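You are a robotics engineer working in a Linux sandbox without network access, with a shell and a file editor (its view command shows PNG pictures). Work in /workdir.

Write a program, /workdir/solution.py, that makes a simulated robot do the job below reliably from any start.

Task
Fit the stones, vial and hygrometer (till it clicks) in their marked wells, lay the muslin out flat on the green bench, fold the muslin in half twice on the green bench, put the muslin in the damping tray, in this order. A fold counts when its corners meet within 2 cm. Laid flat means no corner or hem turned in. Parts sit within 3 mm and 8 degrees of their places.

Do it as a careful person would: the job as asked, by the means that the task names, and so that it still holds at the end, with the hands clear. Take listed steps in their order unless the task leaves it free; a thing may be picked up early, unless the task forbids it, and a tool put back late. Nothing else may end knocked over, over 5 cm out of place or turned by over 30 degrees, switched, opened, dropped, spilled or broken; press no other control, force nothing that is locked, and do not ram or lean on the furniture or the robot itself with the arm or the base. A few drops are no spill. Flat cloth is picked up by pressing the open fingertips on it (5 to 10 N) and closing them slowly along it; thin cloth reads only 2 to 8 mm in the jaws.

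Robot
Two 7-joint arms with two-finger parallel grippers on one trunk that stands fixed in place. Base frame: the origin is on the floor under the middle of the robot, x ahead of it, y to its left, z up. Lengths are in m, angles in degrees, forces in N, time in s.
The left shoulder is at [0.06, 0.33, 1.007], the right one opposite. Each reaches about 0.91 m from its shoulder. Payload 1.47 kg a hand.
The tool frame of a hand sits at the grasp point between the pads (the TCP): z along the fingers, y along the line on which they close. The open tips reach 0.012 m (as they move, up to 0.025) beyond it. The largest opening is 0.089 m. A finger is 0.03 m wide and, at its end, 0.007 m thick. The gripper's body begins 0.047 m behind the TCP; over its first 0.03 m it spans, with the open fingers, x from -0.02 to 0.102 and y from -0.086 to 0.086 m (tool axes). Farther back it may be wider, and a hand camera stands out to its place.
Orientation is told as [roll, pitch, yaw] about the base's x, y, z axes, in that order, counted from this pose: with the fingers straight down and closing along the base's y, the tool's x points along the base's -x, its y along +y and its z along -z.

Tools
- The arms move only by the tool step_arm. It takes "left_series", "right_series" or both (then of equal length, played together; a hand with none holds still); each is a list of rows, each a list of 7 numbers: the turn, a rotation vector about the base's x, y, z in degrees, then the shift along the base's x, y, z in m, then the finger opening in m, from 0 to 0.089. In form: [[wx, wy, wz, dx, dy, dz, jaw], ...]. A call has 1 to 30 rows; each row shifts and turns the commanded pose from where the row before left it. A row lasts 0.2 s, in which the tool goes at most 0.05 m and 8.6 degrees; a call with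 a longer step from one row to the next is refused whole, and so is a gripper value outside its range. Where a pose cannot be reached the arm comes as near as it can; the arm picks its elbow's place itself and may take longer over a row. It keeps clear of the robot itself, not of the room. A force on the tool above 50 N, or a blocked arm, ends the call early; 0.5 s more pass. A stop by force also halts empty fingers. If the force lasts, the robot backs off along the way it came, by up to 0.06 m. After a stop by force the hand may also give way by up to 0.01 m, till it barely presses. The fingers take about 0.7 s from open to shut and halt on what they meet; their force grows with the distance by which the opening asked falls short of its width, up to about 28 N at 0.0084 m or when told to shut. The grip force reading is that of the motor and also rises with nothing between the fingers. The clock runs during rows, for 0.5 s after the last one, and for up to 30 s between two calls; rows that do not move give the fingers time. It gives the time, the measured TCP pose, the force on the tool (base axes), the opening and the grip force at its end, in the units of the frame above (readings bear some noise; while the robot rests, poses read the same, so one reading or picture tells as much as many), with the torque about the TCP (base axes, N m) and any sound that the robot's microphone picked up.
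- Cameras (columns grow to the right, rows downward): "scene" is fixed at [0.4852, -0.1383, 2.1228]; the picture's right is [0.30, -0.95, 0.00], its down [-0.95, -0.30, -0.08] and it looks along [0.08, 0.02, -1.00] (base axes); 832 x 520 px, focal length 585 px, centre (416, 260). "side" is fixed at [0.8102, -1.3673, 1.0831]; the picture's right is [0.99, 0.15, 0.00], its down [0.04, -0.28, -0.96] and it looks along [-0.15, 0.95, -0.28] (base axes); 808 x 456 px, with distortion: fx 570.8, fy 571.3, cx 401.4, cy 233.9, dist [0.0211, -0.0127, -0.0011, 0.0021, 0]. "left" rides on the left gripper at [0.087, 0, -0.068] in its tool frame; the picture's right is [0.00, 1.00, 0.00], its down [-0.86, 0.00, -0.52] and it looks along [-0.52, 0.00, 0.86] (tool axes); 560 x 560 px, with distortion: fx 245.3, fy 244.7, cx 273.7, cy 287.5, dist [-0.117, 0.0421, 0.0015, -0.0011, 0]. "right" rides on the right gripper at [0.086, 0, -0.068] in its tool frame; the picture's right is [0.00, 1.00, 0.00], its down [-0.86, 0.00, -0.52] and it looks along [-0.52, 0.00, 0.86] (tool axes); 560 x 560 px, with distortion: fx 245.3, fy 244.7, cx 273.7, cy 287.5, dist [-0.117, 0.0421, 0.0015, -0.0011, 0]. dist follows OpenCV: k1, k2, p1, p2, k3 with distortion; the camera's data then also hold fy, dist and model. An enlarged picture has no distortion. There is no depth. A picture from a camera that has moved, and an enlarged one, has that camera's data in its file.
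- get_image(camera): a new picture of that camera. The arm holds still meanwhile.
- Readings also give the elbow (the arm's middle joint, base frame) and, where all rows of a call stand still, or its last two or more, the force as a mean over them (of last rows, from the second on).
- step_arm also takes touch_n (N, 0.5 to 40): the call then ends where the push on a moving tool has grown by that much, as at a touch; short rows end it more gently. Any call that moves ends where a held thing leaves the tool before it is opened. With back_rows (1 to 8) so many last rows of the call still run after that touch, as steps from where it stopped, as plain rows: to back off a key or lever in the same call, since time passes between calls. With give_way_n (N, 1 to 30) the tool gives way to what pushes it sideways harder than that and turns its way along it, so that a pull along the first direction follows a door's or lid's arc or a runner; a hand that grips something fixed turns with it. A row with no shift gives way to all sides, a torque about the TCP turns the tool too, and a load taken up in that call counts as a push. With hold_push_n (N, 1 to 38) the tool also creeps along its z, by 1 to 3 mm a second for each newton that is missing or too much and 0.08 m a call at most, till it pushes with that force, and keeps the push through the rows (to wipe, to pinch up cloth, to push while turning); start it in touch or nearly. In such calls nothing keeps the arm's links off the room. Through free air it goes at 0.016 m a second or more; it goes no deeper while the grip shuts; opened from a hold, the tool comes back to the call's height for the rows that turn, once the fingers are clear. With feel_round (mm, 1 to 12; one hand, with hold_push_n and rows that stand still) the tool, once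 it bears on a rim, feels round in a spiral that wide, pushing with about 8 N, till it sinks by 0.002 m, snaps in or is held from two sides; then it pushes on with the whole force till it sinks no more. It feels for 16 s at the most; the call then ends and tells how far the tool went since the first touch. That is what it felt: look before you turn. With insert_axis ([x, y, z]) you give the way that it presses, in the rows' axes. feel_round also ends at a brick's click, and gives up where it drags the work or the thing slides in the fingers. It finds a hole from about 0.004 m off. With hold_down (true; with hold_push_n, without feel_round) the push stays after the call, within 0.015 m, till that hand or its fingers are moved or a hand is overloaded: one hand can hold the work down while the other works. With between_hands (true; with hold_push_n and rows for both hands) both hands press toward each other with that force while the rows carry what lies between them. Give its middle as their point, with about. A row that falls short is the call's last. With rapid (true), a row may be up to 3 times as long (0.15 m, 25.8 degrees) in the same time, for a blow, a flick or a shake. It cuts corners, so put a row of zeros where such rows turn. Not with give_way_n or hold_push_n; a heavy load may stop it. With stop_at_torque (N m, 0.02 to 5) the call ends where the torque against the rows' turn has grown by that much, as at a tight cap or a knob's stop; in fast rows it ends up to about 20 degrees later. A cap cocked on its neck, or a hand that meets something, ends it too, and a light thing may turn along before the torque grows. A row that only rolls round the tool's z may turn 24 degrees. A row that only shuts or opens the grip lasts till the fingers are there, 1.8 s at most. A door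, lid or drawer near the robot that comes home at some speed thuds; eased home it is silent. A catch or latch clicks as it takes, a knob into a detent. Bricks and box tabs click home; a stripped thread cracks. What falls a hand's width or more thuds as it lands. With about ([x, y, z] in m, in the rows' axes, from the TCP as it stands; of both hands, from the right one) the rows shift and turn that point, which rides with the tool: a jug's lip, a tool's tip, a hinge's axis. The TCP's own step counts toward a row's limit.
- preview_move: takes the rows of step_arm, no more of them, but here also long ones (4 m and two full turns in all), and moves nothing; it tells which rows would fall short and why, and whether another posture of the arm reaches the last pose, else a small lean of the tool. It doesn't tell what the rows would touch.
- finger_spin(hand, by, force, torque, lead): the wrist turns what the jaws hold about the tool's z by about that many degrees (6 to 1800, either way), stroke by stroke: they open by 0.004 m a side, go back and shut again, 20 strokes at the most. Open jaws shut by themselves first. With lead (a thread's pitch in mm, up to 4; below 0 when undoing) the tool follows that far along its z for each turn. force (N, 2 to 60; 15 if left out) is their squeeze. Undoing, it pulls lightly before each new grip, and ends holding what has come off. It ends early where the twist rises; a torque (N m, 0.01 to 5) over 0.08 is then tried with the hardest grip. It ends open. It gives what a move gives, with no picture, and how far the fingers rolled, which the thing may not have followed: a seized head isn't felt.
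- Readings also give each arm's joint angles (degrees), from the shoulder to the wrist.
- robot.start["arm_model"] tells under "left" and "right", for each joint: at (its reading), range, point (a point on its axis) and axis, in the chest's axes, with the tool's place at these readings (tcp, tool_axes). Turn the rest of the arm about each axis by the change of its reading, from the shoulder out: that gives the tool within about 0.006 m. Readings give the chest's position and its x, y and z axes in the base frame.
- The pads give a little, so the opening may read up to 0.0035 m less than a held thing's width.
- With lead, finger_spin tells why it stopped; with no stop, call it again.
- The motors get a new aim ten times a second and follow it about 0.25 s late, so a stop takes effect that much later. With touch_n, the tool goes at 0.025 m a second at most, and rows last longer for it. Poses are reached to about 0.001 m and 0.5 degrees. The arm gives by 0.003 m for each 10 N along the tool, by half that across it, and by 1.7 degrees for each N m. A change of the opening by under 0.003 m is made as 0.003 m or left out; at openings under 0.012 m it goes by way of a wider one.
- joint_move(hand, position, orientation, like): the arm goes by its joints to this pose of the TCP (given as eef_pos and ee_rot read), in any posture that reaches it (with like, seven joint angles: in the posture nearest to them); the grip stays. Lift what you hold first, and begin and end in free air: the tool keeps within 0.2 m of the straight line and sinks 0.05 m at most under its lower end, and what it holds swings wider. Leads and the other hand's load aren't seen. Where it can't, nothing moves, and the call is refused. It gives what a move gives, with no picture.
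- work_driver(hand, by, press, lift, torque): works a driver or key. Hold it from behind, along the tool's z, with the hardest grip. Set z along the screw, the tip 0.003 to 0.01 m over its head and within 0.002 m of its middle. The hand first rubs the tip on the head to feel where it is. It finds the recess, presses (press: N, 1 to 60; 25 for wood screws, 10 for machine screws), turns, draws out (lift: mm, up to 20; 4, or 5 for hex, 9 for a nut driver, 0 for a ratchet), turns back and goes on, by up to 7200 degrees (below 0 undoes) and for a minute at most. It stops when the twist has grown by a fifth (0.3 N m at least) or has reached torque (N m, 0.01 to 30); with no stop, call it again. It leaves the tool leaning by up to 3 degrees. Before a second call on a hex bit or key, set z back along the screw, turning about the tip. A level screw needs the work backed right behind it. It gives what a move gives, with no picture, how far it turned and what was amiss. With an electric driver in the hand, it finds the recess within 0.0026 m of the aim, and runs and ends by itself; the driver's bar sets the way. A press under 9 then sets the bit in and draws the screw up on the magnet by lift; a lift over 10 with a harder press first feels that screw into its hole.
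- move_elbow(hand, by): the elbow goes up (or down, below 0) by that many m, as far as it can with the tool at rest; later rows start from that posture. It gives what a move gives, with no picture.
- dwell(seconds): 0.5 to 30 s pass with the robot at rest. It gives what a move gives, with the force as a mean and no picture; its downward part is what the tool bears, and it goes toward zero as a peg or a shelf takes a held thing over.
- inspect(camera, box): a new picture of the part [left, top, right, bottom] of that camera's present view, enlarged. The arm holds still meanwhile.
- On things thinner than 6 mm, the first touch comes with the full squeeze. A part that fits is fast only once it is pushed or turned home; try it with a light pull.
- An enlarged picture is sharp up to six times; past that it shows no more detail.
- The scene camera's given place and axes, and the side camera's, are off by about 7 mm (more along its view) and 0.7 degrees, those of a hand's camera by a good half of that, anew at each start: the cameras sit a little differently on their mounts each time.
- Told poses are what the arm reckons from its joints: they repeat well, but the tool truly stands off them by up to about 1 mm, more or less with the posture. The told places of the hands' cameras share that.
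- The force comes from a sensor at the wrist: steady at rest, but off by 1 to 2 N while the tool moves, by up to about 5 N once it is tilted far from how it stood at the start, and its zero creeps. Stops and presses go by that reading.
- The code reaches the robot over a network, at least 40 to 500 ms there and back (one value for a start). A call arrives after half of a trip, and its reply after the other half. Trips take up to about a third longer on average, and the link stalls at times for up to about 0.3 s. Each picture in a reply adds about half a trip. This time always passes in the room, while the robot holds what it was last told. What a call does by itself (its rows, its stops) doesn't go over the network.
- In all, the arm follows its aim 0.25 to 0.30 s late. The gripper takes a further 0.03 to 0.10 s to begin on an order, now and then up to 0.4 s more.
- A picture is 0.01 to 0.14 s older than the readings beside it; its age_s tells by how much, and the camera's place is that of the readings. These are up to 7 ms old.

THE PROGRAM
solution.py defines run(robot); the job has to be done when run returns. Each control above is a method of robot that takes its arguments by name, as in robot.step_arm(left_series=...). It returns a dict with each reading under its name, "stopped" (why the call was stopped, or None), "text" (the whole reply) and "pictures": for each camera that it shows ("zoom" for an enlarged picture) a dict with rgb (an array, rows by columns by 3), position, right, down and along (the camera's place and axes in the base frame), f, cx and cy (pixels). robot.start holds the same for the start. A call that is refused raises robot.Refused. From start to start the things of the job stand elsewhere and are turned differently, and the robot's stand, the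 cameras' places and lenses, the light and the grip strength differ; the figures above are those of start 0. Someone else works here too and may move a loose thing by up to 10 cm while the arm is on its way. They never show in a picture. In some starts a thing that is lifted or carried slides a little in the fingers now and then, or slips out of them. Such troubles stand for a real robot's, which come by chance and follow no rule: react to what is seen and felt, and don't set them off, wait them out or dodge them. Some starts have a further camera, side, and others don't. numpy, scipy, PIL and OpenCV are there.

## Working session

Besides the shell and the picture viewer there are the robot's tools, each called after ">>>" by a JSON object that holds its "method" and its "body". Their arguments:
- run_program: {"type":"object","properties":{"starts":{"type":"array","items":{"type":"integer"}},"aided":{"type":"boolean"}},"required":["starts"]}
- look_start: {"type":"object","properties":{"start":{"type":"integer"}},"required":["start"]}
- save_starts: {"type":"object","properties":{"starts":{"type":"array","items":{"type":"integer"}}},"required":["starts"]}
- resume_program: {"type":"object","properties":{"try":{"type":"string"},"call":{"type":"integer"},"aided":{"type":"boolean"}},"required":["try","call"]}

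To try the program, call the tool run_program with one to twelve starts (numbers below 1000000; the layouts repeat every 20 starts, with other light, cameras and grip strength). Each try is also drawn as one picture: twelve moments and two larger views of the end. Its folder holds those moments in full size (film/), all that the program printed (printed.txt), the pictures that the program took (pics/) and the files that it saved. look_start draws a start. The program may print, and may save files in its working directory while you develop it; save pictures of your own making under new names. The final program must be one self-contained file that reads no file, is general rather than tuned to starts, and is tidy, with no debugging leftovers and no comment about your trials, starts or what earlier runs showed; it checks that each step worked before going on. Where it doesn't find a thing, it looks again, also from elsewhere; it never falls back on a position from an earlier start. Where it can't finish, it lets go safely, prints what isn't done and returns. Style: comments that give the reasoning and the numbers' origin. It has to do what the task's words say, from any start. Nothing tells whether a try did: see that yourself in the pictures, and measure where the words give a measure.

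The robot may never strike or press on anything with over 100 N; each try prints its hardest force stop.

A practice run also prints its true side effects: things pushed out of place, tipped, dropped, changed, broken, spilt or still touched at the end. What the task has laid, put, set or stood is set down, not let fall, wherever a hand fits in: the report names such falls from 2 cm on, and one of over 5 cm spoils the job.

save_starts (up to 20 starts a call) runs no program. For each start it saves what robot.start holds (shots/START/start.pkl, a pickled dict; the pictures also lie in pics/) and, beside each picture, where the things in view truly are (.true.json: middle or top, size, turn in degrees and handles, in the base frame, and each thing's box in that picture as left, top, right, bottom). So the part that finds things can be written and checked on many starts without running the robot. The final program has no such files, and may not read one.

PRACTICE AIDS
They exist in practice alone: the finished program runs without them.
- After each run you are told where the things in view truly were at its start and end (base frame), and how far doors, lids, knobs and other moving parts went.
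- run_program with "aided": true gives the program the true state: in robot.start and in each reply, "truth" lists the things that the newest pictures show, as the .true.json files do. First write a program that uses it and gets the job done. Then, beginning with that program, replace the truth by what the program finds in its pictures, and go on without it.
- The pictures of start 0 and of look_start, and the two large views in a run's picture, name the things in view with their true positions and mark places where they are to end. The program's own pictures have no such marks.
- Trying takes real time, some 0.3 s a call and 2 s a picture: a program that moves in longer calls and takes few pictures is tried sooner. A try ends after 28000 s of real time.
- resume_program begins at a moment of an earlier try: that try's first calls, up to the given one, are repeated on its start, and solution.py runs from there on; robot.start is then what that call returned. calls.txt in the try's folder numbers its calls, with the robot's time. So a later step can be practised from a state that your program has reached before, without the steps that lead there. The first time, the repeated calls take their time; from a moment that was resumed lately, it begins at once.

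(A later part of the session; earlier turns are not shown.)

```bash
cd /workdir; cat src/h_cloth.py src/i_flatten.py
```

```text
# ---------------------------------------------------------------- handling the muslin

PARKED = {'left': Pose([0.40, 0.50, 1.0], 180, jaw=OPEN), 'right': Pose([0.40, -0.50, 1.0], 180, jaw=OPEN)}
LET_GO_Z = 0.762                # the shut fingertips are then 7 mm over the bench


class Pinch:
    """Both fingertips land on the cloth, `jaw` apart about `middle`, and raise a pleat as they
    close. With `draw`, the finger that `way` points to stands still and the other comes to it."""

    def __init__(self, hand, middle, way, jaw, draw=True, floor=BENCH_Z):
        self.hand, self.middle, self.way, self.jaw = hand, np.array(middle, float), unit(way), jaw
        self.draw, self.floor, self.yaw = draw, floor, None

    @property
    def pleat(self):
        return self.middle + self.draw * self.jaw / 2 * self.way

    def pose(self, above):
        """The fingertips so far above the cloth. The hand leans only about the line on which it
        closes, so that both tips come down together."""
        shoulder, across = SHOULDER[self.hand][:2], left_of(self.way)
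        farthest = max(self.middle, self.pleat, key=lambda xy: length(xy - shoulder))
        across = across if across @ (farthest - shoulder) > 0 else -across
        pose = leaned(self.hand, Pose([*farthest, 0.76 + above], self.yaw or 0, jaw=self.jaw), across, most=25)
        z = pose.axes[:, 2]
        tips = at_height(self.middle, self.floor + 0.002 + above + 0.015 * length(z[:2]))
        return pose.but(p=tips - tip_length(self.jaw) * z)

    def way_now(self, pose):
        return toward(heading(self.way) + pose.yaw - self.yaw)


def apart(a, b):
    """Distance between two convex outlines (or lines) that don't cross."""
    return min(-depth_in(one, p) for one, two in ((a, b), (b, a)) for p in two)


def footprint(xy, yaw):
    """What a gripper and its camera cover, seen from above."""
    return xy + np.array([[0.04, -0.09], [0.04, 0.09], [-0.125, 0.09], [-0.125, -0.09]]) @ toward(np.array([yaw, yaw + 90]))


class Handler:
    """Sees, pinches, carries and lets go of the muslin. It is worked on between the tray and the
    bench's left edge, about the line y = middle."""

    def __init__(self, place):
        self.place, self.arms, self.eyes = place, place.arms, place.eyes
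        # Nearer than 0.30 m the arms would meet the trunk.
        self.near = max(place.bench[:, 0].min() + 0.04, 0.30)
        # The vial stands as high as the gripper's body comes down, which reaches 0.125 m out.
        self.vial = place.tray.well(3)
        low, high = max(place.tray.outline(0.04)[:, 1].max(), self.vial[1] + 0.115), place.bench[:, 1].max() - 0.02
        self.middle, self.room = min((low + high) / 2, max(0.1, low + 0.21)), high - low
        self.expected, self.doubted, self.misses = None, None, 0
        print('band', round(low, 3), round(high, 3), 'middle', round(self.middle, 3), 'near', round(self.near, 3))  #DEV

    def risen(self, hand, z):
        now = self.arms.cmd[hand]
        return leaned(hand, now.but(z=max(now.z, z)))

    def travel(self, goals):
        """The hands rise and go to their goals, while the other hand makes room."""
        goals = {hand: goals.get(hand, [PARKED[hand]]) for hand in HANDS}
        for _ in range(2):
            if not self.arms.go({hand: [self.risen(hand, 0.86)] + goals[hand] for hand in HANDS}, step=0.048):
                return True
            self.arms.go({hand: self.risen(hand, 1.0) for hand in HANDS})
            for hand in HANDS:
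                self.arms.unwind(hand)
        return False

    def look_at(self, hand, xy):
        """Takes the camera 0.5 m above xy, but no farther out than the arm can hold it upright."""
        out = xy - SHOULDER[hand][:2]
        camera = at_height(SHOULDER[hand][:2] + unit(out) * np.clip(length(out), 0.42, 0.56), BENCH_Z + 0.5)
        self.travel({hand: [self.eyes.pose_to_see(hand, camera, at_height(xy, BENCH_Z))]})
        for each in HANDS:
            self.arms.unwind(each)

    def blob(self, view, plan):
        found = plan.outlines(cloth_mask(self.place, plan, view)[0])
        return found[0] if found and area(found[0]) > 0.004 else None

    def search(self):
        """Looks for the muslin in wide views, over one part of the bench after another."""
        plan = Map(self.place.bench.mean(0), 0.75, 0.003)
        for hand, x, y in (('left', 0.55, 0.25), ('right', 0.55, -0.05), ('left', 0.75, 0.1), ('right', 0.7, -0.4)):
            self.look_at(hand, np.array([x, y]))
            outline = self.blob(self.eyes.look(hand), plan)
            if outline is not None:
                return outline.mean(0)
        raise Failed('the muslin was not found on the bench')

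    def look(self):
        """The muslin, seen whole. The right camera is the better measured one."""
        for _ in range(5):
            xy = self.search() if self.expected is None else self.expected
            hand = 'left' if xy[1] > self.middle + 0.1 else 'right'
            self.look_at(hand, xy)
            # This part of the picture is free of the fingers.
            view = self.eyes.look(hand, [100, 10, 450, 360])
            outline = self.blob(view, Map(xy, 0.4, 0.001))
            self.expected = None if outline is None else (outline.min(0) + outline.max(0)) / 2
            if outline is not None and view.holds(view.pixel(at_height(outline, CLOTH_Z)), 6).all():
                sheet = Sheet(outline)
                report(self, view, sheet)  #DEV
                return sheet
            print('   look again')  #DEV
        raise Failed('the muslin could not be seen whole')

    def shift_seen(self, hand, sheet, xy, half):
        """How far the sheet lies off where it was seen, by a close look round xy; None if it has moved."""
        near, wide = Map(xy, half, 0.001), Map(xy, half + 0.02, 0.001)
        mask, shown = cloth_mask(self.place, near, self.eyes.zoom(hand, at_height(xy, CLOTH_Z), 1.2 * half))
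        seen, known = (np.where(m, 1, -1).astype(np.float32) for m in (mask, wide.region(sheet.outline)))
        agree = cv2.matchTemplate(known, seen * shown, cv2.TM_CCORR) / max(shown.sum(), 1)
        shifts = 0.02 - 0.001 * np.indices(agree.shape)[::-1].reshape(2, -1).T
        # Along a straight hem any shift fits; the smallest is taken.
        best = np.argmax(agree.ravel() - 2 * length(shifts))
        print('   shift', hand, (shifts[best] * 1e3).round(), agree.ravel()[best].round(2))  #DEV
        return shifts[best] if agree.ravel()[best] > 0.75 and length(shifts[best]) < 0.017 else None

    def arrange(self, pinches):
        """Chooses the yaws. Returns whether the hands reach and keep clear of the tray and each other."""
        for pinch in pinches:
            if (spare_reach(pinch.hand, pinch.pose(0.06)) < 0.018 or length(pinch.middle - self.vial) < 0.11
                    or depth_in(self.place.tray.outline(), pinch.middle) > -0.04 or pinch.middle[0] < 0.25):
                return False
        if len(pinches) == 1:
            pinch, = pinches
            pinch.yaw = self.arms.wrist_yaw(pinch.hand, pinch.middle, heading(pinch.way) + 90,
                                            near=azimuth(pinch.hand, pinch.middle) + 180)
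            return True
        left, right = pinches
        turn = wrap(90 - heading(left.pleat - right.pleat))
        if abs(turn) > 70 or apart(*(np.array([SHOULDER[p.hand][:2], p.pleat]) for p in pinches)) < 0.16:
            return False
        options = []
        for pinch, side in zip(pinches, (1, -1)):
            # The wrist has to hold the yaw here, and all along the way on which the cloth is laid.
            later = [azimuth(pinch.hand, [x, self.middle + side * y]) - turn for x in (0.3, 0.75) for y in (0.08, 0.2)]
            stops = [azimuth(pinch.hand, pinch.middle), *later]
            yaws = heading(pinch.way) + 90 + 180 * np.arange(-2, 4)
            options.append(yaws[(yaws > max(stops) + 10) & (yaws < min(stops) + 350)])

        def room(yaws):
            return min(apart(footprint(left.pleat, yaws[0]), footprint(right.pleat, yaws[1])), 0.1)

        yaws = max(itertools.product(*options), key=lambda y: room(y) - 1e-5 * sum(abs(np.array(y) - 180)), default=None)
        if yaws is None or room(yaws) < 0.025:
            return False
        left.yaw, right.yaw = yaws
        return True

    def land(self, pinches, sheet, half=0.06):
        """Sets the fingertips on the cloth. Returns False if it isn't where it was seen."""
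        arms = self.arms
        if not self.travel({p.hand: [p.pose(0.14).but(jaw=OPEN), p.pose(0.06).but(jaw=OPEN)] for p in pinches}):
            return False
        for pinch in pinches:
            shift = self.shift_seen(pinch.hand, sheet, pinch.middle, half)
            if shift is not None:
                pinch.middle += shift
            elif self.doubted is None or length(self.doubted - sheet.centre) > 0.01:
                # A tall heap looks different from near by. If it is seen here again, it has not moved.
                self.doubted = sheet.centre
                return False
        arms.go({p.hand: [p.pose(0.04), p.pose(0.012)] for p in pinches}, step=0.02)
        return all(arms.touch_down(p.hand, p.pose(-0.01).z) for p in pinches)

    def pinch(self, pinches, sheet, layers=1, half=0.06):
        """Pinches and lifts by 3 cm. Each layer in the pleat reads 2 mm. Returns whether all hold."""
        arms, more = self.arms, self.misses % 3
        for pinch in pinches:
            # After a miss the fingers take in more cloth, farther from its edge.
            pinch.jaw += 0.01 * more
            pinch.middle += 0.009 * more * pinch.draw * pinch.way
        if not self.land(pinches, sheet, half):
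            return False
        paths = {}
        for pinch in pinches:
            pose, drawn = arms.cmd[pinch.hand], pinch.pleat - pinch.middle
            jaws = [pinch.jaw] * 3 + [*np.linspace(pinch.jaw, 0.014, 7)[1:], 0, 0]
            paths[pinch.hand] = [pose.but(jaw=jaw, xy=pose.xy + (1 - jaw / pinch.jaw) * drawn) for jaw in jaws]
        arms.play(paths, hold_push_n=8 + more)
        arms.go({p.hand: arms.cmd[p.hand].but(z=arms.cmd[p.hand].z + 0.03) for p in pinches})
        print('   widths', [arms.width(p.hand) for p in pinches], [p.middle.round(3).tolist() for p in pinches], [round(p.yaw) for p in pinches])  #DEV
        held = all(arms.width(p.hand) > 0.002 * layers - 0.0007 for p in pinches)
        self.misses = 0 if held else self.misses + 1
        if not held:
            self.let_go(pinches, smooth=True)
        return held

    def carry(self, pinches, stations, **options):
        """Moves through the stations (a pose for each hand). If the cloth slips from a hand or an
        arm is stopped, what is still held is set down in the middle. Returns whether all went well."""
        arms = self.arms
        stopped = arms.go({p.hand: [leaned(p.hand, each[p.hand]) for each in stations] for p in pinches}, **options)
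        if not stopped and all(arms.width(p.hand) > 0.0005 for p in pinches):
            return True
        print('   LOST', stopped, [arms.width(p.hand) for p in pinches])  #DEV
        middle = np.mean([arms.cmd[p.hand].xy for p in pinches], 0)
        over = {p.hand: arms.cmd[p.hand].but(xy=arms.cmd[p.hand].xy - middle + [0.5, self.middle], lean=(0, 0),
                                             z=max(arms.cmd[p.hand].z, 1.0)) for p in pinches}
        arms.go({hand: [arms.cmd[hand].but(z=pose.z), leaned(hand, pose), leaned(hand, pose.but(z=0.78))]
                 for hand, pose in over.items()}, step=0.03)
        self.let_go(pinches)
        self.expected = None
        return False

    def let_go(self, pinches, smooth=False, then=None):
        """Opens as the pinch closed, backward. To smooth, the fingertips press meanwhile and so
        spread the pleat, whose crease would stay otherwise; `then` is a last stroke for each hand."""
        arms, paths = self.arms, {}
        for pinch in pinches:
            if smooth:
                arms.touch_down(pinch.hand, pinch.floor + 0.015, force=2.5)
            pose = arms.cmd[pinch.hand]
            back = -pinch.way_now(pose) * pinch.draw / 2
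            path = [pose] * (2 if smooth else 0) + [pose.but(jaw=jaw, xy=pose.xy + jaw * back)
                                          for jaw in np.linspace(0.014, pinch.jaw + 0.004, 6)]
            if then:
                path += [path[-1].but(xy=path[-1].xy + part * then[pinch.hand]) for part in np.linspace(0.2, 1, 5)]
            paths[pinch.hand] = path
        arms.play(paths, **({'hold_push_n': 4} if smooth else {}))
        arms.go({p.hand: self.risen(p.hand, 0.82) for p in pinches}, step=0.02)


# ---------------------------------------------------------------- laying the muslin out

def hem_pinch(hand, sheet, corner, way, inward):
    """Along the hem that runs from the corner that way, the fingers' edge flush with it and the outer
    pad 8 mm from the other hem. This pleat can be spread flat again, and tucks no hem under."""
    way = unit(way)
    inward = left_of(way) * np.sign(cross(way, inward))
    along, across = (sheet.outline - corner) @ way, (sheet.outline - corner) @ inward
    hem = np.median(np.r_[0, across[(abs(along - 0.033) < 0.02) & (abs(across) < 0.04)]])
    side = np.median(np.r_[0, along[(abs(across - hem - 0.016) < 0.008) & (abs(along) < 0.06)]])
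    return Pinch(hand, corner + (side + 0.029) * way + (hem + 0.013) * inward, way, 0.042)


def hem_pinches(sheet, left, right):
    return [hem_pinch('left', sheet, left, right - left, sheet.centre - left),
            hem_pinch('right', sheet, right, left - right, sheet.centre - right)]


def tip_pinch(hand, sheet, tip, partner):
    """A clean corner is taken by the hem that leads toward the partner, any other tip across it."""
    if tip.score > 0.45:
        return hem_pinch(hand, sheet, tip.p, *sorted(tip.hems, key=lambda hem: hem @ (tip.p - partner)))
    return Pinch(hand, tip.p + 0.043 * tip.inward, tip.inward, 0.05)


class Flattener:
    """Hung from two points and dragged onto the bench, the muslin shows its true corners at the
    trailing end. Once two neighbouring corners are held, it comes down flat."""

    def __init__(self, handler):
        self.handler, self.arms, self.random = handler, handler.arms, np.random.default_rng(0)

    def drag_out(self, sheet):
        """One hand lifts the muslin clear by a tip and drags it out aslant, into reach of both hands."""
        handler, arms = self.handler, self.arms
        tips = sorted(sheet.corners, key=lambda c: -c.score - self.random.normal(0, 0.15))
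        options = [tip_pinch(hand, sheet, tip, sheet.centre) for hand in HANDS for tip in tips]
        options += [Pinch(hand, sheet.outline.mean(0), [0, 1], 0.04) for hand in HANDS]
        pinch = next((p for p in options if handler.arrange([p])), None)
        if pinch is None:
            raise Failed('the muslin is out of reach')
        if not handler.pinch([pinch], sheet):
            return
        hand, held = pinch.hand, arms.cmd[pinch.hand]
        side = 1 if hand == 'left' else -1
        first = np.array([handler.near + 0.09, handler.middle - side * 0.17])
        last = np.array([handler.near + 0.34, handler.middle + side * 0.19])
        yaw = np.clip(held.yaw, azimuth(hand, last) + 60, azimuth(hand, last) + 300)
        top, end = Pose([*first, 1.22], yaw), Pose([*last, LET_GO_Z + 0.003], yaw)
        if (handler.carry([pinch], [{hand: held.but(z=0.88)}, {hand: top}], rest=2)
                and handler.carry([pinch], [{hand: end}], step=0.035)):
            handler.let_go([pinch], smooth=pinch.jaw < 0.045)
            handler.expected = (first + last) / 2

    def lay(self, pinches, sheet, on_hem, turn_over=False):
        """Hangs the muslin from both hands, draws it taut and lays it down."""
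        handler, arms = self.handler, self.arms
        if not handler.pinch(pinches, sheet):
            return
        held = {hand: arms.cmd[hand] for hand in HANDS}
        line = held['left'].xy - held['right'].xy
        ahead = 1 if (cross(line, sheet.outline.mean(0) - held['right'].xy) > 0) != turn_over else -1
        turn = wrap(90 - heading(line))

        def station(xy, z, span, part=1.0):
            half = toward(heading(line) + part * turn) * span / 2
            return {hand: leaned(hand, Pose([*(xy + side * half), z], held[hand].yaw + part * turn), way=(1, 0))
                    for hand, side in zip(HANDS, (1, -1))}

        here, slack = np.array([0.5, handler.middle]), length(line) - 0.015
        between = (here + held['right'].xy + line / 2) / 2
        if not handler.carry(pinches, [{hand: held[hand].but(z=0.85) for hand in HANDS},
                                       station(between, 0.99, slack, 0.5), station(here, 1.13, slack)]):
            return
        arms.go(station(here, 1.13, max(slack, min(0.42, handler.room - 0.04))), step=0.005, touch_n=2.5)
        span = length(arms.cmd['left'].xy - arms.cmd['right'].xy) - 0.006
        print('   span', round(span, 3), [arms.width(h) for h in HANDS])  #DEV
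        # Held by a hem, the muslin hangs by its other side; the pleats take 0.1 m of the held one.
        touch = BENCH_Z - 0.004 + SIDES[int(span + 0.1 < SIDES.mean())]
        # The lower hem meets the bench on a shallow slope, so that it trails and no corner buckles
        # under. The way is 0.45 m long, so that its end drags the whole cloth straight.
        start = np.array([handler.near - 0.01 if ahead > 0 else max(handler.near, 0.33) + 0.45, handler.middle])
        way = [(0, touch + 0.012), (0.14, touch - 0.018), (0.39, 0.80), (0.44, 0.778), (0.45, LET_GO_Z)]
        if (handler.carry(pinches, [station(start, 1.13, span)], rest=2)
                and handler.carry(pinches, [station(start + [ahead * x, 0], z, span) for x, z in way], step=0.03)):
            strokes = {hand: np.array([ahead * 0.01, side * 0.015]) for hand, side in zip(HANDS, (1, -1))}
            handler.let_go(pinches, smooth=True, then=strokes if on_hem else None)
            handler.expected = start + [ahead * 0.3, 0]
        note('flip' if turn_over else 'hem' if on_hem else 'rough', '>' if ahead > 0 else '<')  #DEV

    def best_pair(self, sheet):
        """The two pinches most likely to hold neighbouring corners, and whether they lie on one hem."""
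        options = []
        for a, b in itertools.permutations(sheet.corners, 2):
            distance, way = length(b.p - a.p), unit(b.p - a.p)
            inward = left_of(way) * np.sign(cross(way, sheet.centre - a.p))
            on_hem = (sheet.open > 0.55 and 0.27 < distance < 0.37
                      and min(a.inward @ unit(inward + way), b.inward @ unit(inward - way)) > 0.88)
            # Tips more than 0.4 m apart are the ends of a diagonal, and would only give a triangle.
            score = (a.score + b.score + 2 * a.score * b.score * np.exp(-((distance - 0.33) / 0.04) ** 2)
                     + 0.5 * on_hem - (distance > 0.4) + min(distance, 0.3) + self.random.normal(0, 0.05))
            if distance > 0.2 and way[1] < 0:
                pinches = (hem_pinches(sheet, a.p, b.p) if on_hem
                           else [tip_pinch('left', sheet, a, b.p), tip_pinch('right', sheet, b, a.p)])
                options.append((score, pinches, on_hem))
        options.sort(key=lambda option: -option[0])
        return next((option[1:] for option in options if self.handler.arrange(option[1])), None)

    def mend(self, sheet, turn_over):
        """Lays the nearly flat muslin anew, held by the near or the far hem. Holding a faulty corner
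        draws its ridges out. A tip that is creased under can only be wiped out from above, so for
        that the muslin is turned over, held by the sounder hem."""
        order = np.argsort(sheet.frame[:, 0])
        hems = sorted((order[:2], order[2:]), key=lambda ends: sheet.gaps[ends].max(), reverse=not turn_over)
        for ends in hems:
            pinches = hem_pinches(sheet, *sorted(sheet.frame[ends], key=lambda p: -p[1]))
            if self.handler.arrange(pinches):
                self.lay(pinches, sheet, True, turn_over)
                return True
        return False

    def iron(self, sheet, index):
        """Creases from earlier pinches draw a corner in. The shut fingertips press 7 cm inside it;
        one stands and holds the cloth, while the other wipes out to where the corner belongs."""
        corner = sheet.frame[index]
        hems = np.array([unit(sheet.frame[k] - corner) for k in (index - 1, index - 3)])
        tip = sheet.outline[np.argmin(length(sheet.outline - corner))]
        way = unit(np.maximum(hems @ (tip - corner), 0.001) @ hems)
        for hand in HANDS if corner[1] > self.handler.middle else HANDS[::-1]:
            pinch = Pinch(hand, corner + 0.012 * hems.sum(0) + 0.058 * way, way, 0.0)
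            if self.handler.arrange([pinch]):
                if self.handler.land([pinch], sheet, half=0.08):
                    pose = self.arms.cmd[hand]
                    path = [pose.but(jaw=jaw, xy=pose.xy - jaw / 2 * way) for jaw in np.linspace(0.012, 0.075, 12)]
                    self.arms.play({hand: [pose] * 3 + path}, hold_push_n=8)
                    self.arms.go({hand: self.handler.risen(hand, 0.82)}, step=0.02)
                note('iron', '%s%s' % ('nf'[int(corner[0] > sheet.centre[0])], hand[0]))  #DEV
                return

    def run(self):
        """Works till the muslin lies flat, and returns it as seen then."""
        best, stalls, mended, ironed = 0.0, 0, 0, []
        for _ in range(ROUNDS):
            sheet = self.handler.look()
            # A tip that is tucked under leaves a gap of 10 mm or more.
            if sheet.flat_within(0.007 if mended < 2 else 0.009):
                return sheet
            if sheet.open > 0.92 and sheet.flat_within(0.036):
                todo = [k for k in np.argsort(-sheet.gaps) if sheet.gaps[k] > 0.007
                        and sum(length(p - sheet.frame[k]) < 0.1 for p in ironed) < 2]
                if todo and sheet.dent < 0.013:
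                    ironed.append(sheet.frame[todo[0]])
                    self.iron(sheet, todo[0])
                    continue
                mended, ironed = mended + 1, []
                if self.mend(sheet, turn_over=sheet.gaps.max() > 0.012 and sheet.dent < 0.013):
                    continue
            stalls = 0 if sheet.open > best + 0.04 else stalls + 1
            best, ironed = max(best, sheet.open), []
            pair = stalls < 3 and self.best_pair(sheet)
            if pair:
                self.lay(pair[0], sheet, pair[1])
            else:
                # Where laying gains nothing, one hand shakes the folds up anew.
                self.drag_out(sheet)
                note('one')  #DEV
                best, stalls = 0.0, 0
        raise Failed('the muslin would not lie flat')
```

```bash
cd /workdir; cat src/a_arms.py src/g_sheet.py; cat dev/log.py dev/report.py dev/run2.py dev/x_common.py
```

```text
import itertools

import cv2
import numpy as np
from scipy import ndimage, optimize
from scipy.spatial.transform import Rotation

HANDS = ('left', 'right')
SHOULDER = {'left': np.array([0.06, 0.33, 1.007]), 'right': np.array([0.06, -0.33, 1.007])}
OPEN = 0.089
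BENCH_Z = 0.73
FINGERS_DOWN = np.diag([-1.0, 1.0, -1.0])      # the tool's axes at roll = pitch = yaw = 0


class Failed(Exception):
    """A step of the job could not be finished."""


# ---------------------------------------------------------------- plane geometry

def unit(v):
    v = np.asarray(v, float)
    return v / max(np.linalg.norm(v), 1e-12)


def length(v):
    return np.linalg.norm(v, axis=-1)


def heading(v):
    return float(np.degrees(np.arctan2(v[1], v[0])))


def toward(degrees):
    a = np.radians(degrees)
    return np.stack([np.cos(a), np.sin(a)], -1)


def wrap(degrees):
    return (degrees + 180.0) % 360.0 - 180.0


def cross(a, b):
    return a[..., 0] * b[..., 1] - a[..., 1] * b[..., 0]


def left_of(v):
    return np.stack([-v[..., 1], v[..., 0]], -1)


def at_height(xy, z):
    xy = np.asarray(xy, float)
    return np.concatenate([xy, np.broadcast_to(z, xy.shape[:-1])[..., None]], -1)


def other(hand):
    return 'left' if hand == 'right' else 'right'


# ---------------------------------------------------------------- moving the arms

def tip_length(jaw):
    """How far the fingertips reach beyond the TCP: they swing on an arc as they close."""
    return float(np.interp(jaw, [0, 0.015, 0.03, 0.05, 0.07, OPEN],
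                           [0.0243, 0.0249, 0.0248, 0.0227, 0.0185, 0.012]))


class Pose:
    """Place of the TCP, yaw, lean and opening. The yaw is not wrapped, so that it also tells
    which way round the wrist turns. The lean points where the fingers point, in degrees."""

    def __init__(self, p, yaw, lean=(0, 0), jaw=0.0):
        self.p, self.yaw = np.array(p, float), float(yaw)
        self.lean, self.jaw = np.array(lean, float), float(jaw)

    @classmethod
    def from_axes(cls, p, axes, near_yaw, jaw):
        z = axes[:, 2]
        lean = unit(z[:2]) * np.degrees(np.arctan2(length(z[:2]), -z[2]))
        upright = Rotation.from_rotvec([-lean[1], lean[0], 0], degrees=True).as_matrix()
        yaw = heading((upright @ axes @ FINGERS_DOWN)[:, 0])
        return cls(p, near_yaw + wrap(yaw - near_yaw), lean, jaw)

    @property
    def xy(self):
        return self.p[:2]

    @property
    def z(self):
        return self.p[2]

    @property
    def axes(self):
        lean = Rotation.from_rotvec([self.lean[1], -self.lean[0], 0], degrees=True)
        return (lean * Rotation.from_euler('z', self.yaw, degrees=True)).as_matrix() @ FINGERS_DOWN

    def but(self, p=None, xy=None, z=None, yaw=None, lean=None, jaw=None):
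        p = np.array(self.p if p is None else p, float)
        if xy is not None:
            p[:2] = xy
        if z is not None:
            p[2] = z
        return Pose(p, self.yaw if yaw is None else yaw, self.lean if lean is None else lean,
                    self.jaw if jaw is None else jaw)

    def mix(self, to, t):
        return Pose(self.p + t * (to.p - self.p), self.yaw + t * (to.yaw - self.yaw),
                    self.lean + t * (to.lean - self.lean), self.jaw + t * (to.jaw - self.jaw))


def azimuth(hand, p):
    return heading(np.asarray(p)[:2] - SHOULDER[hand][:2])


def spare_reach(hand, pose):
    """By the arm model the wrist lies 0.247 m behind the TCP and 0.076 m toward the shoulder,
    and can get 0.649 m away from the shoulder."""
    z, d = pose.axes[:, 2], pose.p - SHOULDER[hand]
    out = unit([d[0], d[1], 0])
    return 0.649 - length(d - 0.247 * z - 0.076 * unit(out - z * (out @ z)))


def leaned(hand, pose, way=None, most=60):
    """The pose, with the fingers leaning outward just so far that the arm reaches it."""
    way = unit(pose.xy - SHOULDER[hand][:2]) if way is None else np.asarray(way, float)
    for angle in np.arange(0, most + 0.1, 2.5):
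        result = pose.but(lean=pose.lean + angle * way)
        if spare_reach(hand, result) >= 0.02:
            break
    return result


class Arms:
    """Turns poses into rows of step_arm and keeps track of what was commanded."""

    def __init__(self, robot):
        self.robot, self.reply, self.heard, self.cmd = robot, robot.start, '', {}
        for hand in HANDS:
            wrist = self.reply[hand + '_joint angles'][6] * (1 if hand == 'left' else -1)
            place, width = self.reply[hand + '_eef_pos'], self.width(hand)
            self.cmd[hand] = Pose.from_axes(place, self.axes(hand), azimuth(hand, place) + 180 + wrist,
                                            width if width > 0.01 else 0.0)

    def axes(self, hand):
        turn = Rotation.from_euler('xyz', self.reply[hand + '_ee_rot'], degrees=True)
        return turn.as_matrix() @ FINGERS_DOWN

    def pose(self, hand):
        cmd = self.cmd[hand]
        return Pose.from_axes(self.reply[hand + '_eef_pos'], self.axes(hand), cmd.yaw, cmd.jaw)

    def width(self, hand):
        return self.reply[hand + '_width']

    def force(self, hand):
        return np.array(self.reply[hand + '_wrist_force'])

    def wrist_yaw(self, hand, places, yaw, period=180, near=None):
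        """Of the yaws that equal this one but for the period, the one nearest to `near` that the
        wrist can hold at all the places. Its stop lies where the yaw equals the arm's azimuth."""
        azimuths = [azimuth(hand, p) for p in np.atleast_2d(places)]
        low, high = max(azimuths) + 12, min(azimuths) + 348
        near = self.cmd[hand].yaw if near is None else near
        options = yaw + period * np.arange(-8, 9)
        beyond = np.maximum(np.maximum(low - options, options - high), 0)
        return float(np.clip(options[np.argmin(1000 * beyond + abs(options - near))], low, high))

    def play(self, paths, **options):
        """One row for each pose of the paths. Returns why the robot stopped early, or None."""
        for first in range(0, len(next(iter(paths.values()))), 30):
            series = {}
            for hand, path in paths.items():
                rows = series[hand + '_series'] = []
                for pose in path[first:first + 30]:
                    before, self.cmd[hand] = self.cmd[hand], pose
                    turn = Rotation.from_matrix(pose.axes @ before.axes.T).as_rotvec(degrees=True)
                    rows.append([float(v) for v in (*turn, *(pose.p - before.p), np.clip(pose.jaw, 0, OPEN))])
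            self.reply = self.robot.step_arm(**series, **options)
            self.heard += self.reply['text']
            extra = [l for l in self.reply['text'].split('\n') if not l.startswith(('time', 'left_', 'right_', 'chest', 'stopped')) and 'joints allow' not in l]  #DEV
            if extra: print('   TEXT', extra)  #DEV
            stopped = self.reply['stopped']
            open('joints.txt', 'a').write('%.1f %s\n' % (self.reply['time'], '  |  '.join('%s y%.0f l%s %s' % (self.cmd[h].p.round(2), self.cmd[h].yaw, self.cmd[h].lean.round(), np.round(self.reply[h + '_joint angles']).astype(int).tolist()) for h in HANDS)))  #DEV
            push = options.get('hold_push_n', 0)
            if not stopped and not push and any(length(self.pose(h).p - self.cmd[h].p) > 0.008 for h in paths):
                stopped = 'the arm fell short'
            if stopped or push:
                for hand in paths:
                    # A pushing tool has crept along its axis, and gives by 0.3 mm a newton.
                    reached = self.pose(hand)
                    self.cmd[hand] = reached.but(p=reached.p + 0.0003 * push * (not stopped) * reached.axes[:, 2])
            if stopped:
                if 'touch_n' not in options or 'force on the tool changed' not in stopped: print('   STOP', self.reply['time'], stopped)  #DEV
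                return stopped
        return None

    def go(self, goals, step=0.045, turn=8.0, rest=0, **options):
        """Moves the hands together through their goals (a pose or a list of poses each)."""
        goals = {h: g if isinstance(g, list) else [g] for h, g in goals.items()}
        paths = {h: [self.cmd[h]] for h in goals}
        for k in range(max(map(len, goals.values()))):
            legs = {h: (paths[h][-1], g[min(k, len(g) - 1)]) for h, g in goals.items()}
            rows = max(max(length(b.p - a.p) / step, (abs(b.yaw - a.yaw) + length(b.lean - a.lean)) / turn, 1)
                       for a, b in legs.values())
            rows = int(np.ceil(rows - 1e-9))
            for h, (a, b) in legs.items():
                paths[h] += [a.mix(b, (i + 1) / rows) for i in range(rows)]
        return self.play({h: path[1:] + [path[-1]] * rest for h, path in paths.items()}, **options)

    def unwind(self, hand):
        """While the upper arm stands upright, joints 1 and 3 can drift against each other toward
        their stops. This turns them back; it needs free air round the hand."""
        pose = self.pose(hand)
        if abs(self.reply[hand + '_joint angles'][2]) > 50 and pose.z > 0.95:
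            print('   unwind', hand, self.reply[hand + '_joint angles'])  #DEV
            try:
                self.reply = self.robot.joint_move(hand=hand, position=pose.p.tolist(),
                                                   orientation=list(self.reply[hand + '_ee_rot']),
                                                   like=[azimuth(hand, pose.p), 0, 0, 110, 0, 75, 0])
            except self.robot.Refused:
                print('   REFUSED')  #DEV
                return
            self.cmd[hand] = self.pose(hand)

    def point(self, hand, in_tool):
        """Where a point that rides with the tool is now."""
        return self.pose(hand).p + self.axes(hand) @ in_tool

    def settle(self, hand, xy, in_tool=np.zeros(3)):
        """Brings that point over xy, taking out the millimetre or so by which the arm misses a pose."""
        for _ in range(3):
            miss = xy - self.point(hand, in_tool)[:2]
            if length(miss) > 0.00025:
                self.go({hand: self.cmd[hand].but(xy=self.cmd[hand].xy + miss)})

    def touch_down(self, hand, lowest, force=3, step=0.004):
        """Lowers the hand till it feels something. Returns whether it did."""
        return bool(self.go({hand: self.cmd[hand].but(z=lowest)}, step=step, touch_n=force))


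# ---------------------------------------------------------------- seeing the muslin

SIDES = np.array([0.331, 0.353])        # the muslin's two sides
CLOTH_Z = BENCH_Z + 0.002


def evenly(outline, step=0.001):
    """The outline, smoothed, running anticlockwise, with a point each millimetre."""
    line = ndimage.gaussian_filter1d(outline, 1.2, axis=0, mode='wrap')
    if np.sum(cross(line, np.roll(line, -1, 0))) < 0:
        line = line[::-1]
    line = np.vstack([line, line[:1]])
    way = np.r_[0, np.cumsum(length(np.diff(line, axis=0)))]
    return np.stack([np.interp(np.arange(0, way[-1], step), way, values) for values in line.T], -1)


def cloth_mask(place, plan, view):
    """Where the view shows the muslin, and where it could. The muslin looks 0.25 warmer than the
    bench. So do the floor and the tray, which are left out."""
    warm, _, shown = plan.tints(view, CLOTH_Z, 1.2, shade=1.3)
    shown &= ndimage.binary_erosion(plan.region(place.bench), iterations=int(0.006 / plan.cell))
    shown &= ~plan.region(place.tray.outline(0.015))
    mask = (shown & (warm > 0.12)).astype(np.uint8)
    return cv2.morphologyEx(mask, cv2.MORPH_OPEN, np.ones((3, 3), np.uint8)) > 0, shown


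class Corner:
    """A tip of the muslin's outline. `hems` point from it along the outline, backward and forward.
    The score is 1 for a sharp right angle between long straight hems, and less for a fold's end."""

    def __init__(self, outline, index):
        self.index, self.p, count = index, outline[index], len(outline)
        self.hems, middles, straight = [], [], []
        for way in (-1, 1):
            near = outline[(index + way * np.arange(4, 32)) % count]
            middles.append(near.mean(0))
            hem = np.linalg.svd(near - middles[-1])[2][0]
            self.hems.append(hem * np.sign(hem @ (middles[-1] - self.p)))
            runs = (outline[(index + way * np.arange(3, k)) % count] for k in range(20, 90, 10))
            straight.append(sum(abs(cross(r - r[0], unit(r[-1] - r[0]))).max() < 0.0015 + 4e-5 * len(r) for r in runs))
        back, forth = self.hems
        self.angle = np.degrees(np.arccos(np.clip(back @ forth, -1, 1)))
        apex = middles[0] + back * cross(middles[1] - middles[0], forth) / (cross(back, forth) + 1e-9)
        self.blunt = length(outline[(index + np.arange(-8, 9)) % count] - apex).min()
        self.score = (np.exp(-((self.angle - 90) / 18) ** 2 - (max(self.blunt - 0.002, 0) / 0.003) ** 2)
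                      * (0.45 + 0.55 * min(straight) / 7))
        self.inward = unit(outline[(index + np.arange(-45, 46)) % count].mean(0) - self.p)


def corners_of(outline):
    """The places where the outline turns left by more than 22 degrees within 14 mm."""
    before, after = outline - np.roll(outline, 14, 0), np.roll(outline, -14, 0) - outline
    turn = np.degrees(np.arctan2(cross(before, after), np.sum(before * after, 1)))
    peaks = (turn == ndimage.maximum_filter1d(turn, 41, mode='wrap')) & (turn > 22)
    return [Corner(outline, index) for index in np.flatnonzero(peaks)]


def frame_of(outline):
    """The four points, anticlockwise, where the straight lines through the outline's sides meet."""
    box = cv2.boxPoints(cv2.minAreaRect(outline.astype(np.float32))).astype(float)
    box = box if cross(box[1] - box[0], box[2] - box[1]) > 0 else box[::-1]
    lines = []
    for start, end, opposite in zip(box, np.roll(box, -1, 0), np.roll(box, 1, 0)):
        way = unit(end - start)
        along, inward = (outline - start) @ way, (outline - start) @ left_of(way)
        side = (abs(along / length(end - start) - 0.5) < 0.36) & (inward < length(opposite - start) / 2)
        if side.sum() < 10:
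            return box
        slope, offset = np.polyfit(along[side], inward[side], 1)
        lines.append((start + offset * left_of(way), way + slope * left_of(way)))
    return np.array([p + u * cross(q - p, v) / cross(u, v) for (p, u), (q, v) in zip(lines[-1:] + lines, lines)])


class Sheet:
    """The muslin as seen from above. `open` is the share of its area that shows. Of its frame,
    `gaps` tell how far the cloth stays short of each corner, `dent` how far a side strays from
    its line, and `size` the lengths of the two short and the two long sides."""

    def __init__(self, outline):
        self.outline = evenly(outline)
        self.open = area(self.outline) / SIDES.prod()
        self.corners, self.frame = corners_of(self.outline), frame_of(self.outline)
        self.centre = (self.outline.min(0) + self.outline.max(0)) / 2
        self.gaps = np.array([max(-depth_in(self.outline, p), 0) for p in self.frame])
        self.dent = max((abs(depth_in(self.frame, p)) for p in self.outline[::3]
                         if length(self.frame - p).min() > 0.04), default=1.0)
        sides = length(np.roll(self.frame, -1, 0) - self.frame)
        self.size = np.array(sorted((sides[0::2], sides[1::2]), key=sum))

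    def flat_within(self, gap):
        """Whether no corner is drawn in by more than the gap, and no hem by about as much."""
        return self.gaps.max() <= gap and self.dent <= gap and (self.size.T >= SIDES - 0.003 - gap).all()
import pickle, builtins
_LOG = open('log.txt', 'w')
def print(*a, **k):
    builtins.print(*a, file=_LOG, flush=True)
def keep(name, obj):
    pickle.dump(obj, open(name + '.pkl', 'wb'))

PLANS, NOTES = [], []
def note(*a):
    NOTES.append(''.join(a))
def report(handler, v, sheet, z=None):
    T = [t for t in handler.eyes.truth or [] if t['name'] == 'muslin']; t = T[0] if T else {}
    tag = ' '.join(NOTES); NOTES.clear(); z = z or CLOTH_Z
    plan = Map(sheet.centre, 0.24, 0.001); im = plan.draw(v, z)[0]
    C = np.array(t.get('own_corners', np.zeros((0, 3))))
    for p in C: cv2.circle(im, tuple(map(int, plan.cells(v.cast(p, z)))), 3, (0, 0, 255), -1)
    im = np.ascontiguousarray(im[::-1])
    for c in sheet.corners:
        if c.score > 0.1:
            u = plan.cells(c.p).astype(int); cv2.putText(im, '%.1f' % c.score, (int(u[0]) - 12, int(480 - u[1]) - 6), 0, 0.6, (255, 0, 0), 2)
    cv2.putText(im, '%s a%.2f' % (tag, sheet.open), (5, 26), 0, 0.9, (255, 255, 0), 2)
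    PLANS.append(cv2.resize(im, (375, 375), interpolation=cv2.INTER_AREA))
    S = PLANS + [PLANS[0] * 0] * (-len(PLANS) % 4)
    cv2.imwrite('plans.png', np.vstack([np.hstack(S[i:i + 4]) for i in range(0, len(S), 4)])[..., ::-1])
    mm = lambda a: (np.asarray(a) * 1e3).round().astype(int).tolist()
    order = np.argsort((np.arctan2(*(sheet.frame - sheet.centre).T[::-1]) + np.pi))
    pairs = mm(sorted(length(a - b) for a, b in itertools.combinations(C, 2))) if len(C) else ''
    print('LOOK', len(PLANS), tag, 't%.0f' % handler.arms.reply['time'], 'a%.2f' % sheet.open, t.get('lies_open'), 'size', mm(sheet.size.ravel()), 'gaps', mm(sheet.gaps[order]), 'dent', mm(sheet.dent), 'true', pairs)
    pic = dict(v.picture); pic.pop('rgb')
    keep('look%d' % len(PLANS), dict(view=v.__dict__ | dict(tool=v.tool.__dict__, picture=pic), truth=t, outline=sheet.outline, tag=tag))

LAYOUTS = np.array([[0.473, -0.455], [0.417, -0.452], [0.374, -0.443], [0.383, -0.423], [0.398, -0.531], [0.411, -0.387], [0.469, -0.233], [0.39, -0.42], [0.374, -0.465], [0.467, -0.307], [0.421, -0.522], [0.342, -0.477], [0.431, -0.475], [0.435, -0.273], [0.369, -0.479], [0.499, -0.283], [0.413, -0.336], [0.5, -0.389], [0.449, -0.397], [0.474, -0.303]])
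def layout(place): return int(np.argmin(length(LAYOUTS - place.tray.centre)))

ROUNDS = 16
def run(robot):
    import traceback
    try:
        place = Workplace(robot)
        place.survey()
        place.calibrate()
        L = layout(place)
        print('layout', L)
        Fitter(place).run()
        place.see_tray()
        handler = Handler(place)
        sheet = Flattener(handler).run()
        folder = Folder(handler)
        packet = folder.fold_twice(sheet)
        if packet is not None:
            print('stow', folder.stow(packet)); note('tray')
            handler.look_at('right', place.tray.centre)
            v = place.eyes.zoom('right', at_height(place.tray.centre, BAY_Z), 0.24)
            report(handler, v, Sheet(evenly(evenly(place.tray.xy(BAY_MIDDLE + BAY_HALF * SQUARE).repeat(20, 0)))), BAY_Z)
        handler.travel({})
    except Exception:
        print(traceback.format_exc())

def truth_of(place, name='muslin', cams=('scene', 'left', 'right')):
    for cam in cams:
        T = [t for t in place.arms.robot.get_image(camera=cam).get('truth', []) if t['name'] == name]
        if T: return T[0]

def quick_setup(robot):
    """skips survey and calibration; bench and tray from the truth"""
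    place = Workplace(robot); arms, eyes = place.arms, place.eyes
    T = {}
    for c in ('scene', 'left', 'right'):
        for t in robot.get_image(camera=c)['truth']: T.setdefault(t['name'], t)
    x, y, _ = T['green bench']['top']
    place.bench = np.array([[x - .39, y - .59], [x + .39, y - .59], [x + .39, y + .36], [x + .16, y + .59], [x - .39, y + .59]])
    tr = T['damping tray']; place.tray = Tray(*tr['centre'][:2], tr['yaw'])
    arms.go({hand: arms.cmd[hand].but(z=max(0.95, arms.cmd[hand].z), jaw=OPEN) for hand in HANDS})
    arms.go({hand: Pose([0.42, s * 0.27, 1.05], 180, jaw=OPEN) for hand, s in zip(HANDS, (1, -1))})
    for h in HANDS: eyes.mount_by_fingers(h, [eyes.look(h)])
    return place

SHOTS = []
def shot(place, hand, tag, half=0.055, point=None):
    arms = place.arms
    point = arms.point(hand, np.array([0, 0, 0.015])) if point is None else point
    v = place.eyes.zoom(hand, point, half)
    im = cv2.resize(v.rgb, (250, 250), interpolation=cv2.INTER_AREA)
    cv2.putText(im, tag, (3, 14), 0, 0.5, (255, 255, 0), 1)
    SHOTS.append(im); return v
def sheet_out(name, cols):
    S = SHOTS + [SHOTS[0] * 0] * (-len(SHOTS) % cols)
    cv2.imwrite(name + '.png', np.vstack([np.hstack(S[i:i + cols]) for i in range(0, len(S), cols)])[..., ::-1])

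def hem_at(place, hand, p, into, span=0.03):
    v = place.eyes.zoom(hand, at_height(p, CLOTH_Z), 0.06)
    plan = Map(p, 0.06, 0.0005); m = cloth_mask(place, plan, v)
    t = np.arange(-span, span, 0.0005)
    vals = sample(m.astype(float), plan.cells(p + t[:, None] * into))
    return p + t[np.argmax(vals > 0.5)] * into

def joints(arms): print('   J', arms.reply['left_joint angles'], arms.reply['right_joint angles'])

LAYOUTS = np.array([[0.473, -0.455], [0.417, -0.452], [0.374, -0.443], [0.383, -0.423], [0.398, -0.531], [0.411, -0.387], [0.469, -0.233], [0.39, -0.42], [0.374, -0.465], [0.467, -0.307], [0.421, -0.522], [0.342, -0.477], [0.431, -0.475], [0.435, -0.273], [0.369, -0.479], [0.499, -0.283], [0.413, -0.336], [0.5, -0.389], [0.449, -0.397], [0.474, -0.303]])
def layout(place): return int(np.argmin(length(LAYOUTS - place.tray.centre)))
```

```bash
cd /workdir; ls runs/022_start300 | head -30; tail -32 runs/022_start300/printed.txt | cut -c1-260; cat dev/rows.py; cat dev/seq.py
```

```text
bench.png
calls.txt
film
film.png
joints.txt
log.txt
look1.pkl
look2.pkl
look3.pkl
look4.pkl
look5.pkl
look6.pkl
look7.pkl
pics
plans.png
printed.txt
solution.py
import sys, cv2, numpy as np
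# rows.py out size cols plans.png... : each run starts a new row
out, size, cols = sys.argv[1], int(sys.argv[2]), int(sys.argv[3]); R=[]
for f in sys.argv[4:]:
    f, _, sl = f.partition('@')
    im=cv2.imread(f)
    if im is None: continue
    T=[im[i:i+375,j:j+375] for i in range(0,im.shape[0],375) for j in range(0,1500,375)]
    T=[cv2.resize(t,(size,size),interpolation=cv2.INTER_AREA) for t in T if t.any()]
    for k, t in enumerate(T): cv2.putText(t, '%s:%d' % (f.split('start')[1].split('/')[0], k + 1), (3, size - 5), 0, 0.4, (255, 255, 255), 1)
    if sl: T = eval('T[%s]' % sl)
    R += [T[i:i+cols] for i in range(0, len(T), cols)]
cv2.imwrite(out,np.vstack([np.hstack(r+[r[0]*0]*(cols-len(r))) for r in R]))
import sys,re,glob
for f in sorted(glob.glob(sys.argv[1]+'/log.txt')):
    out=[]
    for l in open(f):
        m=re.match(r'LOOK (\d+) (.*?) ?t\d+ a([\d.]+) .*gaps \[(.*?)\] dent (\d+) true (.*)',l)
        if m:
            n,tag,a,g,d,t=m.groups()
            s='%s:%s %s'%(n,tag,a)
            if float(a)>0.9: s+=' g%s d%s'%(g.replace(', ','/'),d)
            if 'fold1' in tag: s+=' T%s'%eval(t or '[]')[:2]
            if 'fold2' in tag or 'tray' in tag: s+=' T%s'%t
            out.append(s)
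        m=re.match(r'   widths (\[.*?\])',l)
        if m and (min(eval(m.group(1)))<0.0014 or len(sys.argv)>2): out.append('w'+'/'.join('%.1f'%(w*1e3) for w in eval(m.group(1))))
        if 'LOST' in l: out.append('LOST(%s)'%('short' if 'short' in l else 'left' if 'left the' in l else l.strip()[5:40]))
        elif l.startswith('   STOP'): out.append('STOP(%s)'%('short' if 'short' in l else l.strip()[-90:-50]))
        if re.match(r'\S*(Error|Failed)',l): out.append(l.strip())
        if l.startswith('RETRY'): out.append(l.strip())
    print('==',f.split('start')[1].split('/')[0],' | '.join(out))
```

```bash
cd /workdir; tail -16 runs/022_start300/log.txt | cut -c1-220; tail -16 runs/022_start300/joints.txt | cut -c1-200; python dev/rows.py v/m.png 250 6 'runs/022_start300/plans.png@-3:' 'runs/022_start302/plans.png@-3:'  'runs/022_start304/plans.png@-3:'
```

```text
   shift right [0. 0.] 0.99
   widths [0.0019, 0.0019] [[0.6, 0.237], [0.573, -0.047]] [172, 172]
   span 0.254 [0.0019, 0.0019]
LOOK 4 hem< t371 a1.00 0.96 size [339, 325, 353, 350] gaps [5, 5, 12, 0] dent 4 true [319, 333, 349, 352, 474, 484]
   shift left [-4.  0.] 0.99
LOOK 5 ironfl t389 a1.00 0.96 size [340, 325, 354, 349] gaps [6, 5, 7, 0] dent 3 true [324, 333, 352, 353, 480, 484]
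   shift left [0. 0.] 0.99
   shift right [0. 0.] 0.99
   widths [0.0019, 0.0019] [[0.48, 0.253], [0.482, -0.062]] [90, 90]
   unwind left [116.9, 21.8, -148.3, 130.1, 12.5, 69.5, -37.8]
   unwind right [138.9, -43.6, -61.8, 101.9, -47.8, 85.6, 32.8]
LOOK 6 fold1 t439 a0.51 0.5 size [167, 168, 355, 353] gaps [0, 6, 7, 0] dent 4 true [3, 4, 352, 355, 355, 358]
   excess [[2.0, 2.0], [2.0, 0.0]]
   shift left [-5.  0.] 0.88
   widths [0.0019] [[0.486, 0.089]] [180]
LOOK 7 fold2 t465 a0.50 0.49 size [168, 169, 345, 355] gaps [1, 13, 5, 3] dent 2 true [13, 15, 329, 341, 342, 354]
412.5 [0.48 0.25 0.78] y90 l[1. 0.] [11, 12, 0, 138, 0, 30, -79]  |  [ 0.48 -0.06  0.78] y90 l[-0.  0.] [20, 23, 12, 122, -7, 37, 127]
417.5 [0.74 0.25 0.91] y90 l[0. 0.] [7, 49, 0, 55, 0, 76, -83]  |  [ 0.74 -0.07  0.91] y90 l[9. 4.] [18, 50, 7, 56, -6, 64, 114]
422.3 [0.41 0.25 0.76] y90 l[25.  0.] [85, 26, -79, 164, -54, -25, -21]  |  [ 0.41 -0.07  0.76] y90 l[25.  0.] [90, 21, -52, 148, -44, 0, 176]
424.3 [0.43 0.25 0.76] y90 l[25.  0.] [77, 24, -73, 160, -56, -22, -20]  |  [ 0.43 -0.07  0.76] y90 l[25.  0.] [85, 22, -48, 146, -29, 0, 161]
426.1 [0.43 0.25 0.82] y90 l[25.  0.] [161, 8, -155, 163, -44, -1, -40]  |  [ 0.43 -0.07  0.82] y90 l[25.  0.] [104, 12, -66, 147, -27, 10, 156]
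432.1 [0.4 0.5 1. ] y180 l[0. 0.] [117, 22, -148, 130, 12, 70, -38]  |  [0.42 0.02 1.14] y224 l[12. 12.] [139, -44, -62, 102, -48, 86, 33]
443.9 [0.49 0.09 0.82] y180 l[0. 0.] [24, 17, 5, 122, -2, 40, 31]  |  [ 0.4 -0.5  1. ] y180 l[0. 0.] [15, -23, -36, 129, -14, 70, -14]
446.7 [0.49 0.09 0.77] y180 l[0. 0.] [25, 23, 4, 124, -3, 33, 32]  |  [ 0.4 -0.5  1. ] y180 l[0. 0.] [15, -23, -36, 129, -14, 70, -14]
448.5 [0.49 0.09 0.75] y180 l[0. 0.] [25, 24, 4, 124, -4, 32, 32]  |  [ 0.4 -0.5  1. ] y180 l[0. 0.] [15, -23, -36, 129, -14, 70, -14]
453.2 [0.49 0.09 0.76] y180 l[0. 0.] [25, 24, 4, 124, -3, 32, 32]  |  [ 0.4 -0.5  1. ] y180 l[0. 0.] [15, -23, -36, 129, -14, 70, -14]
454.2 [0.49 0.09 0.78] y180 l[ 0. -0.] [25, 21, 5, 124, -3, 35, 32]  |  [ 0.4 -0.5  1. ] y180 l[0. 0.] [15, -23, -36, 129, -14, 70, -14]
456.7 [0.49 0.09 0.74] y180 l[ 0. -0.] [25, 24, 4, 124, -3, 32, 32]  |  [ 0.4 -0.5  1. ] y180 l[0. 0.] [15, -23, -36, 129, -14, 70, -14]
459.2 [0.49 0.09 0.76] y180 l[ 0. -0.] [25, 24, 4, 124, -4, 32, 32]  |  [ 0.4 -0.5  1. ] y180 l[0. 0.] [15, -23, -36, 129, -14, 70, -14]
460.8 [0.49 0.09 0.82] y180 l[0. 0.] [25, 16, 5, 123, -2, 41, 31]  |  [ 0.4 -0.5  1. ] y180 l[0. 0.] [15, -23, -36, 129, -14, 70, -14]
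464.9 [0.4 0.5 1. ] y180 l[0. 0.] [0, -20, -23, 130, -8, 69, -19]  |  [0.41 0.02 1.14] y224 l[12. 12.] [41, -9, 3, 103, 1, 69, -1]
469.7 [0.4 0.5 1. ] y180 l[0. 0.] [0, -20, -23, 130, -8, 69, -20]  |  [ 0.4 -0.5  1. ] y180 l[0. 0.] [13, -23, -35, 129, -13, 70, -15]
```

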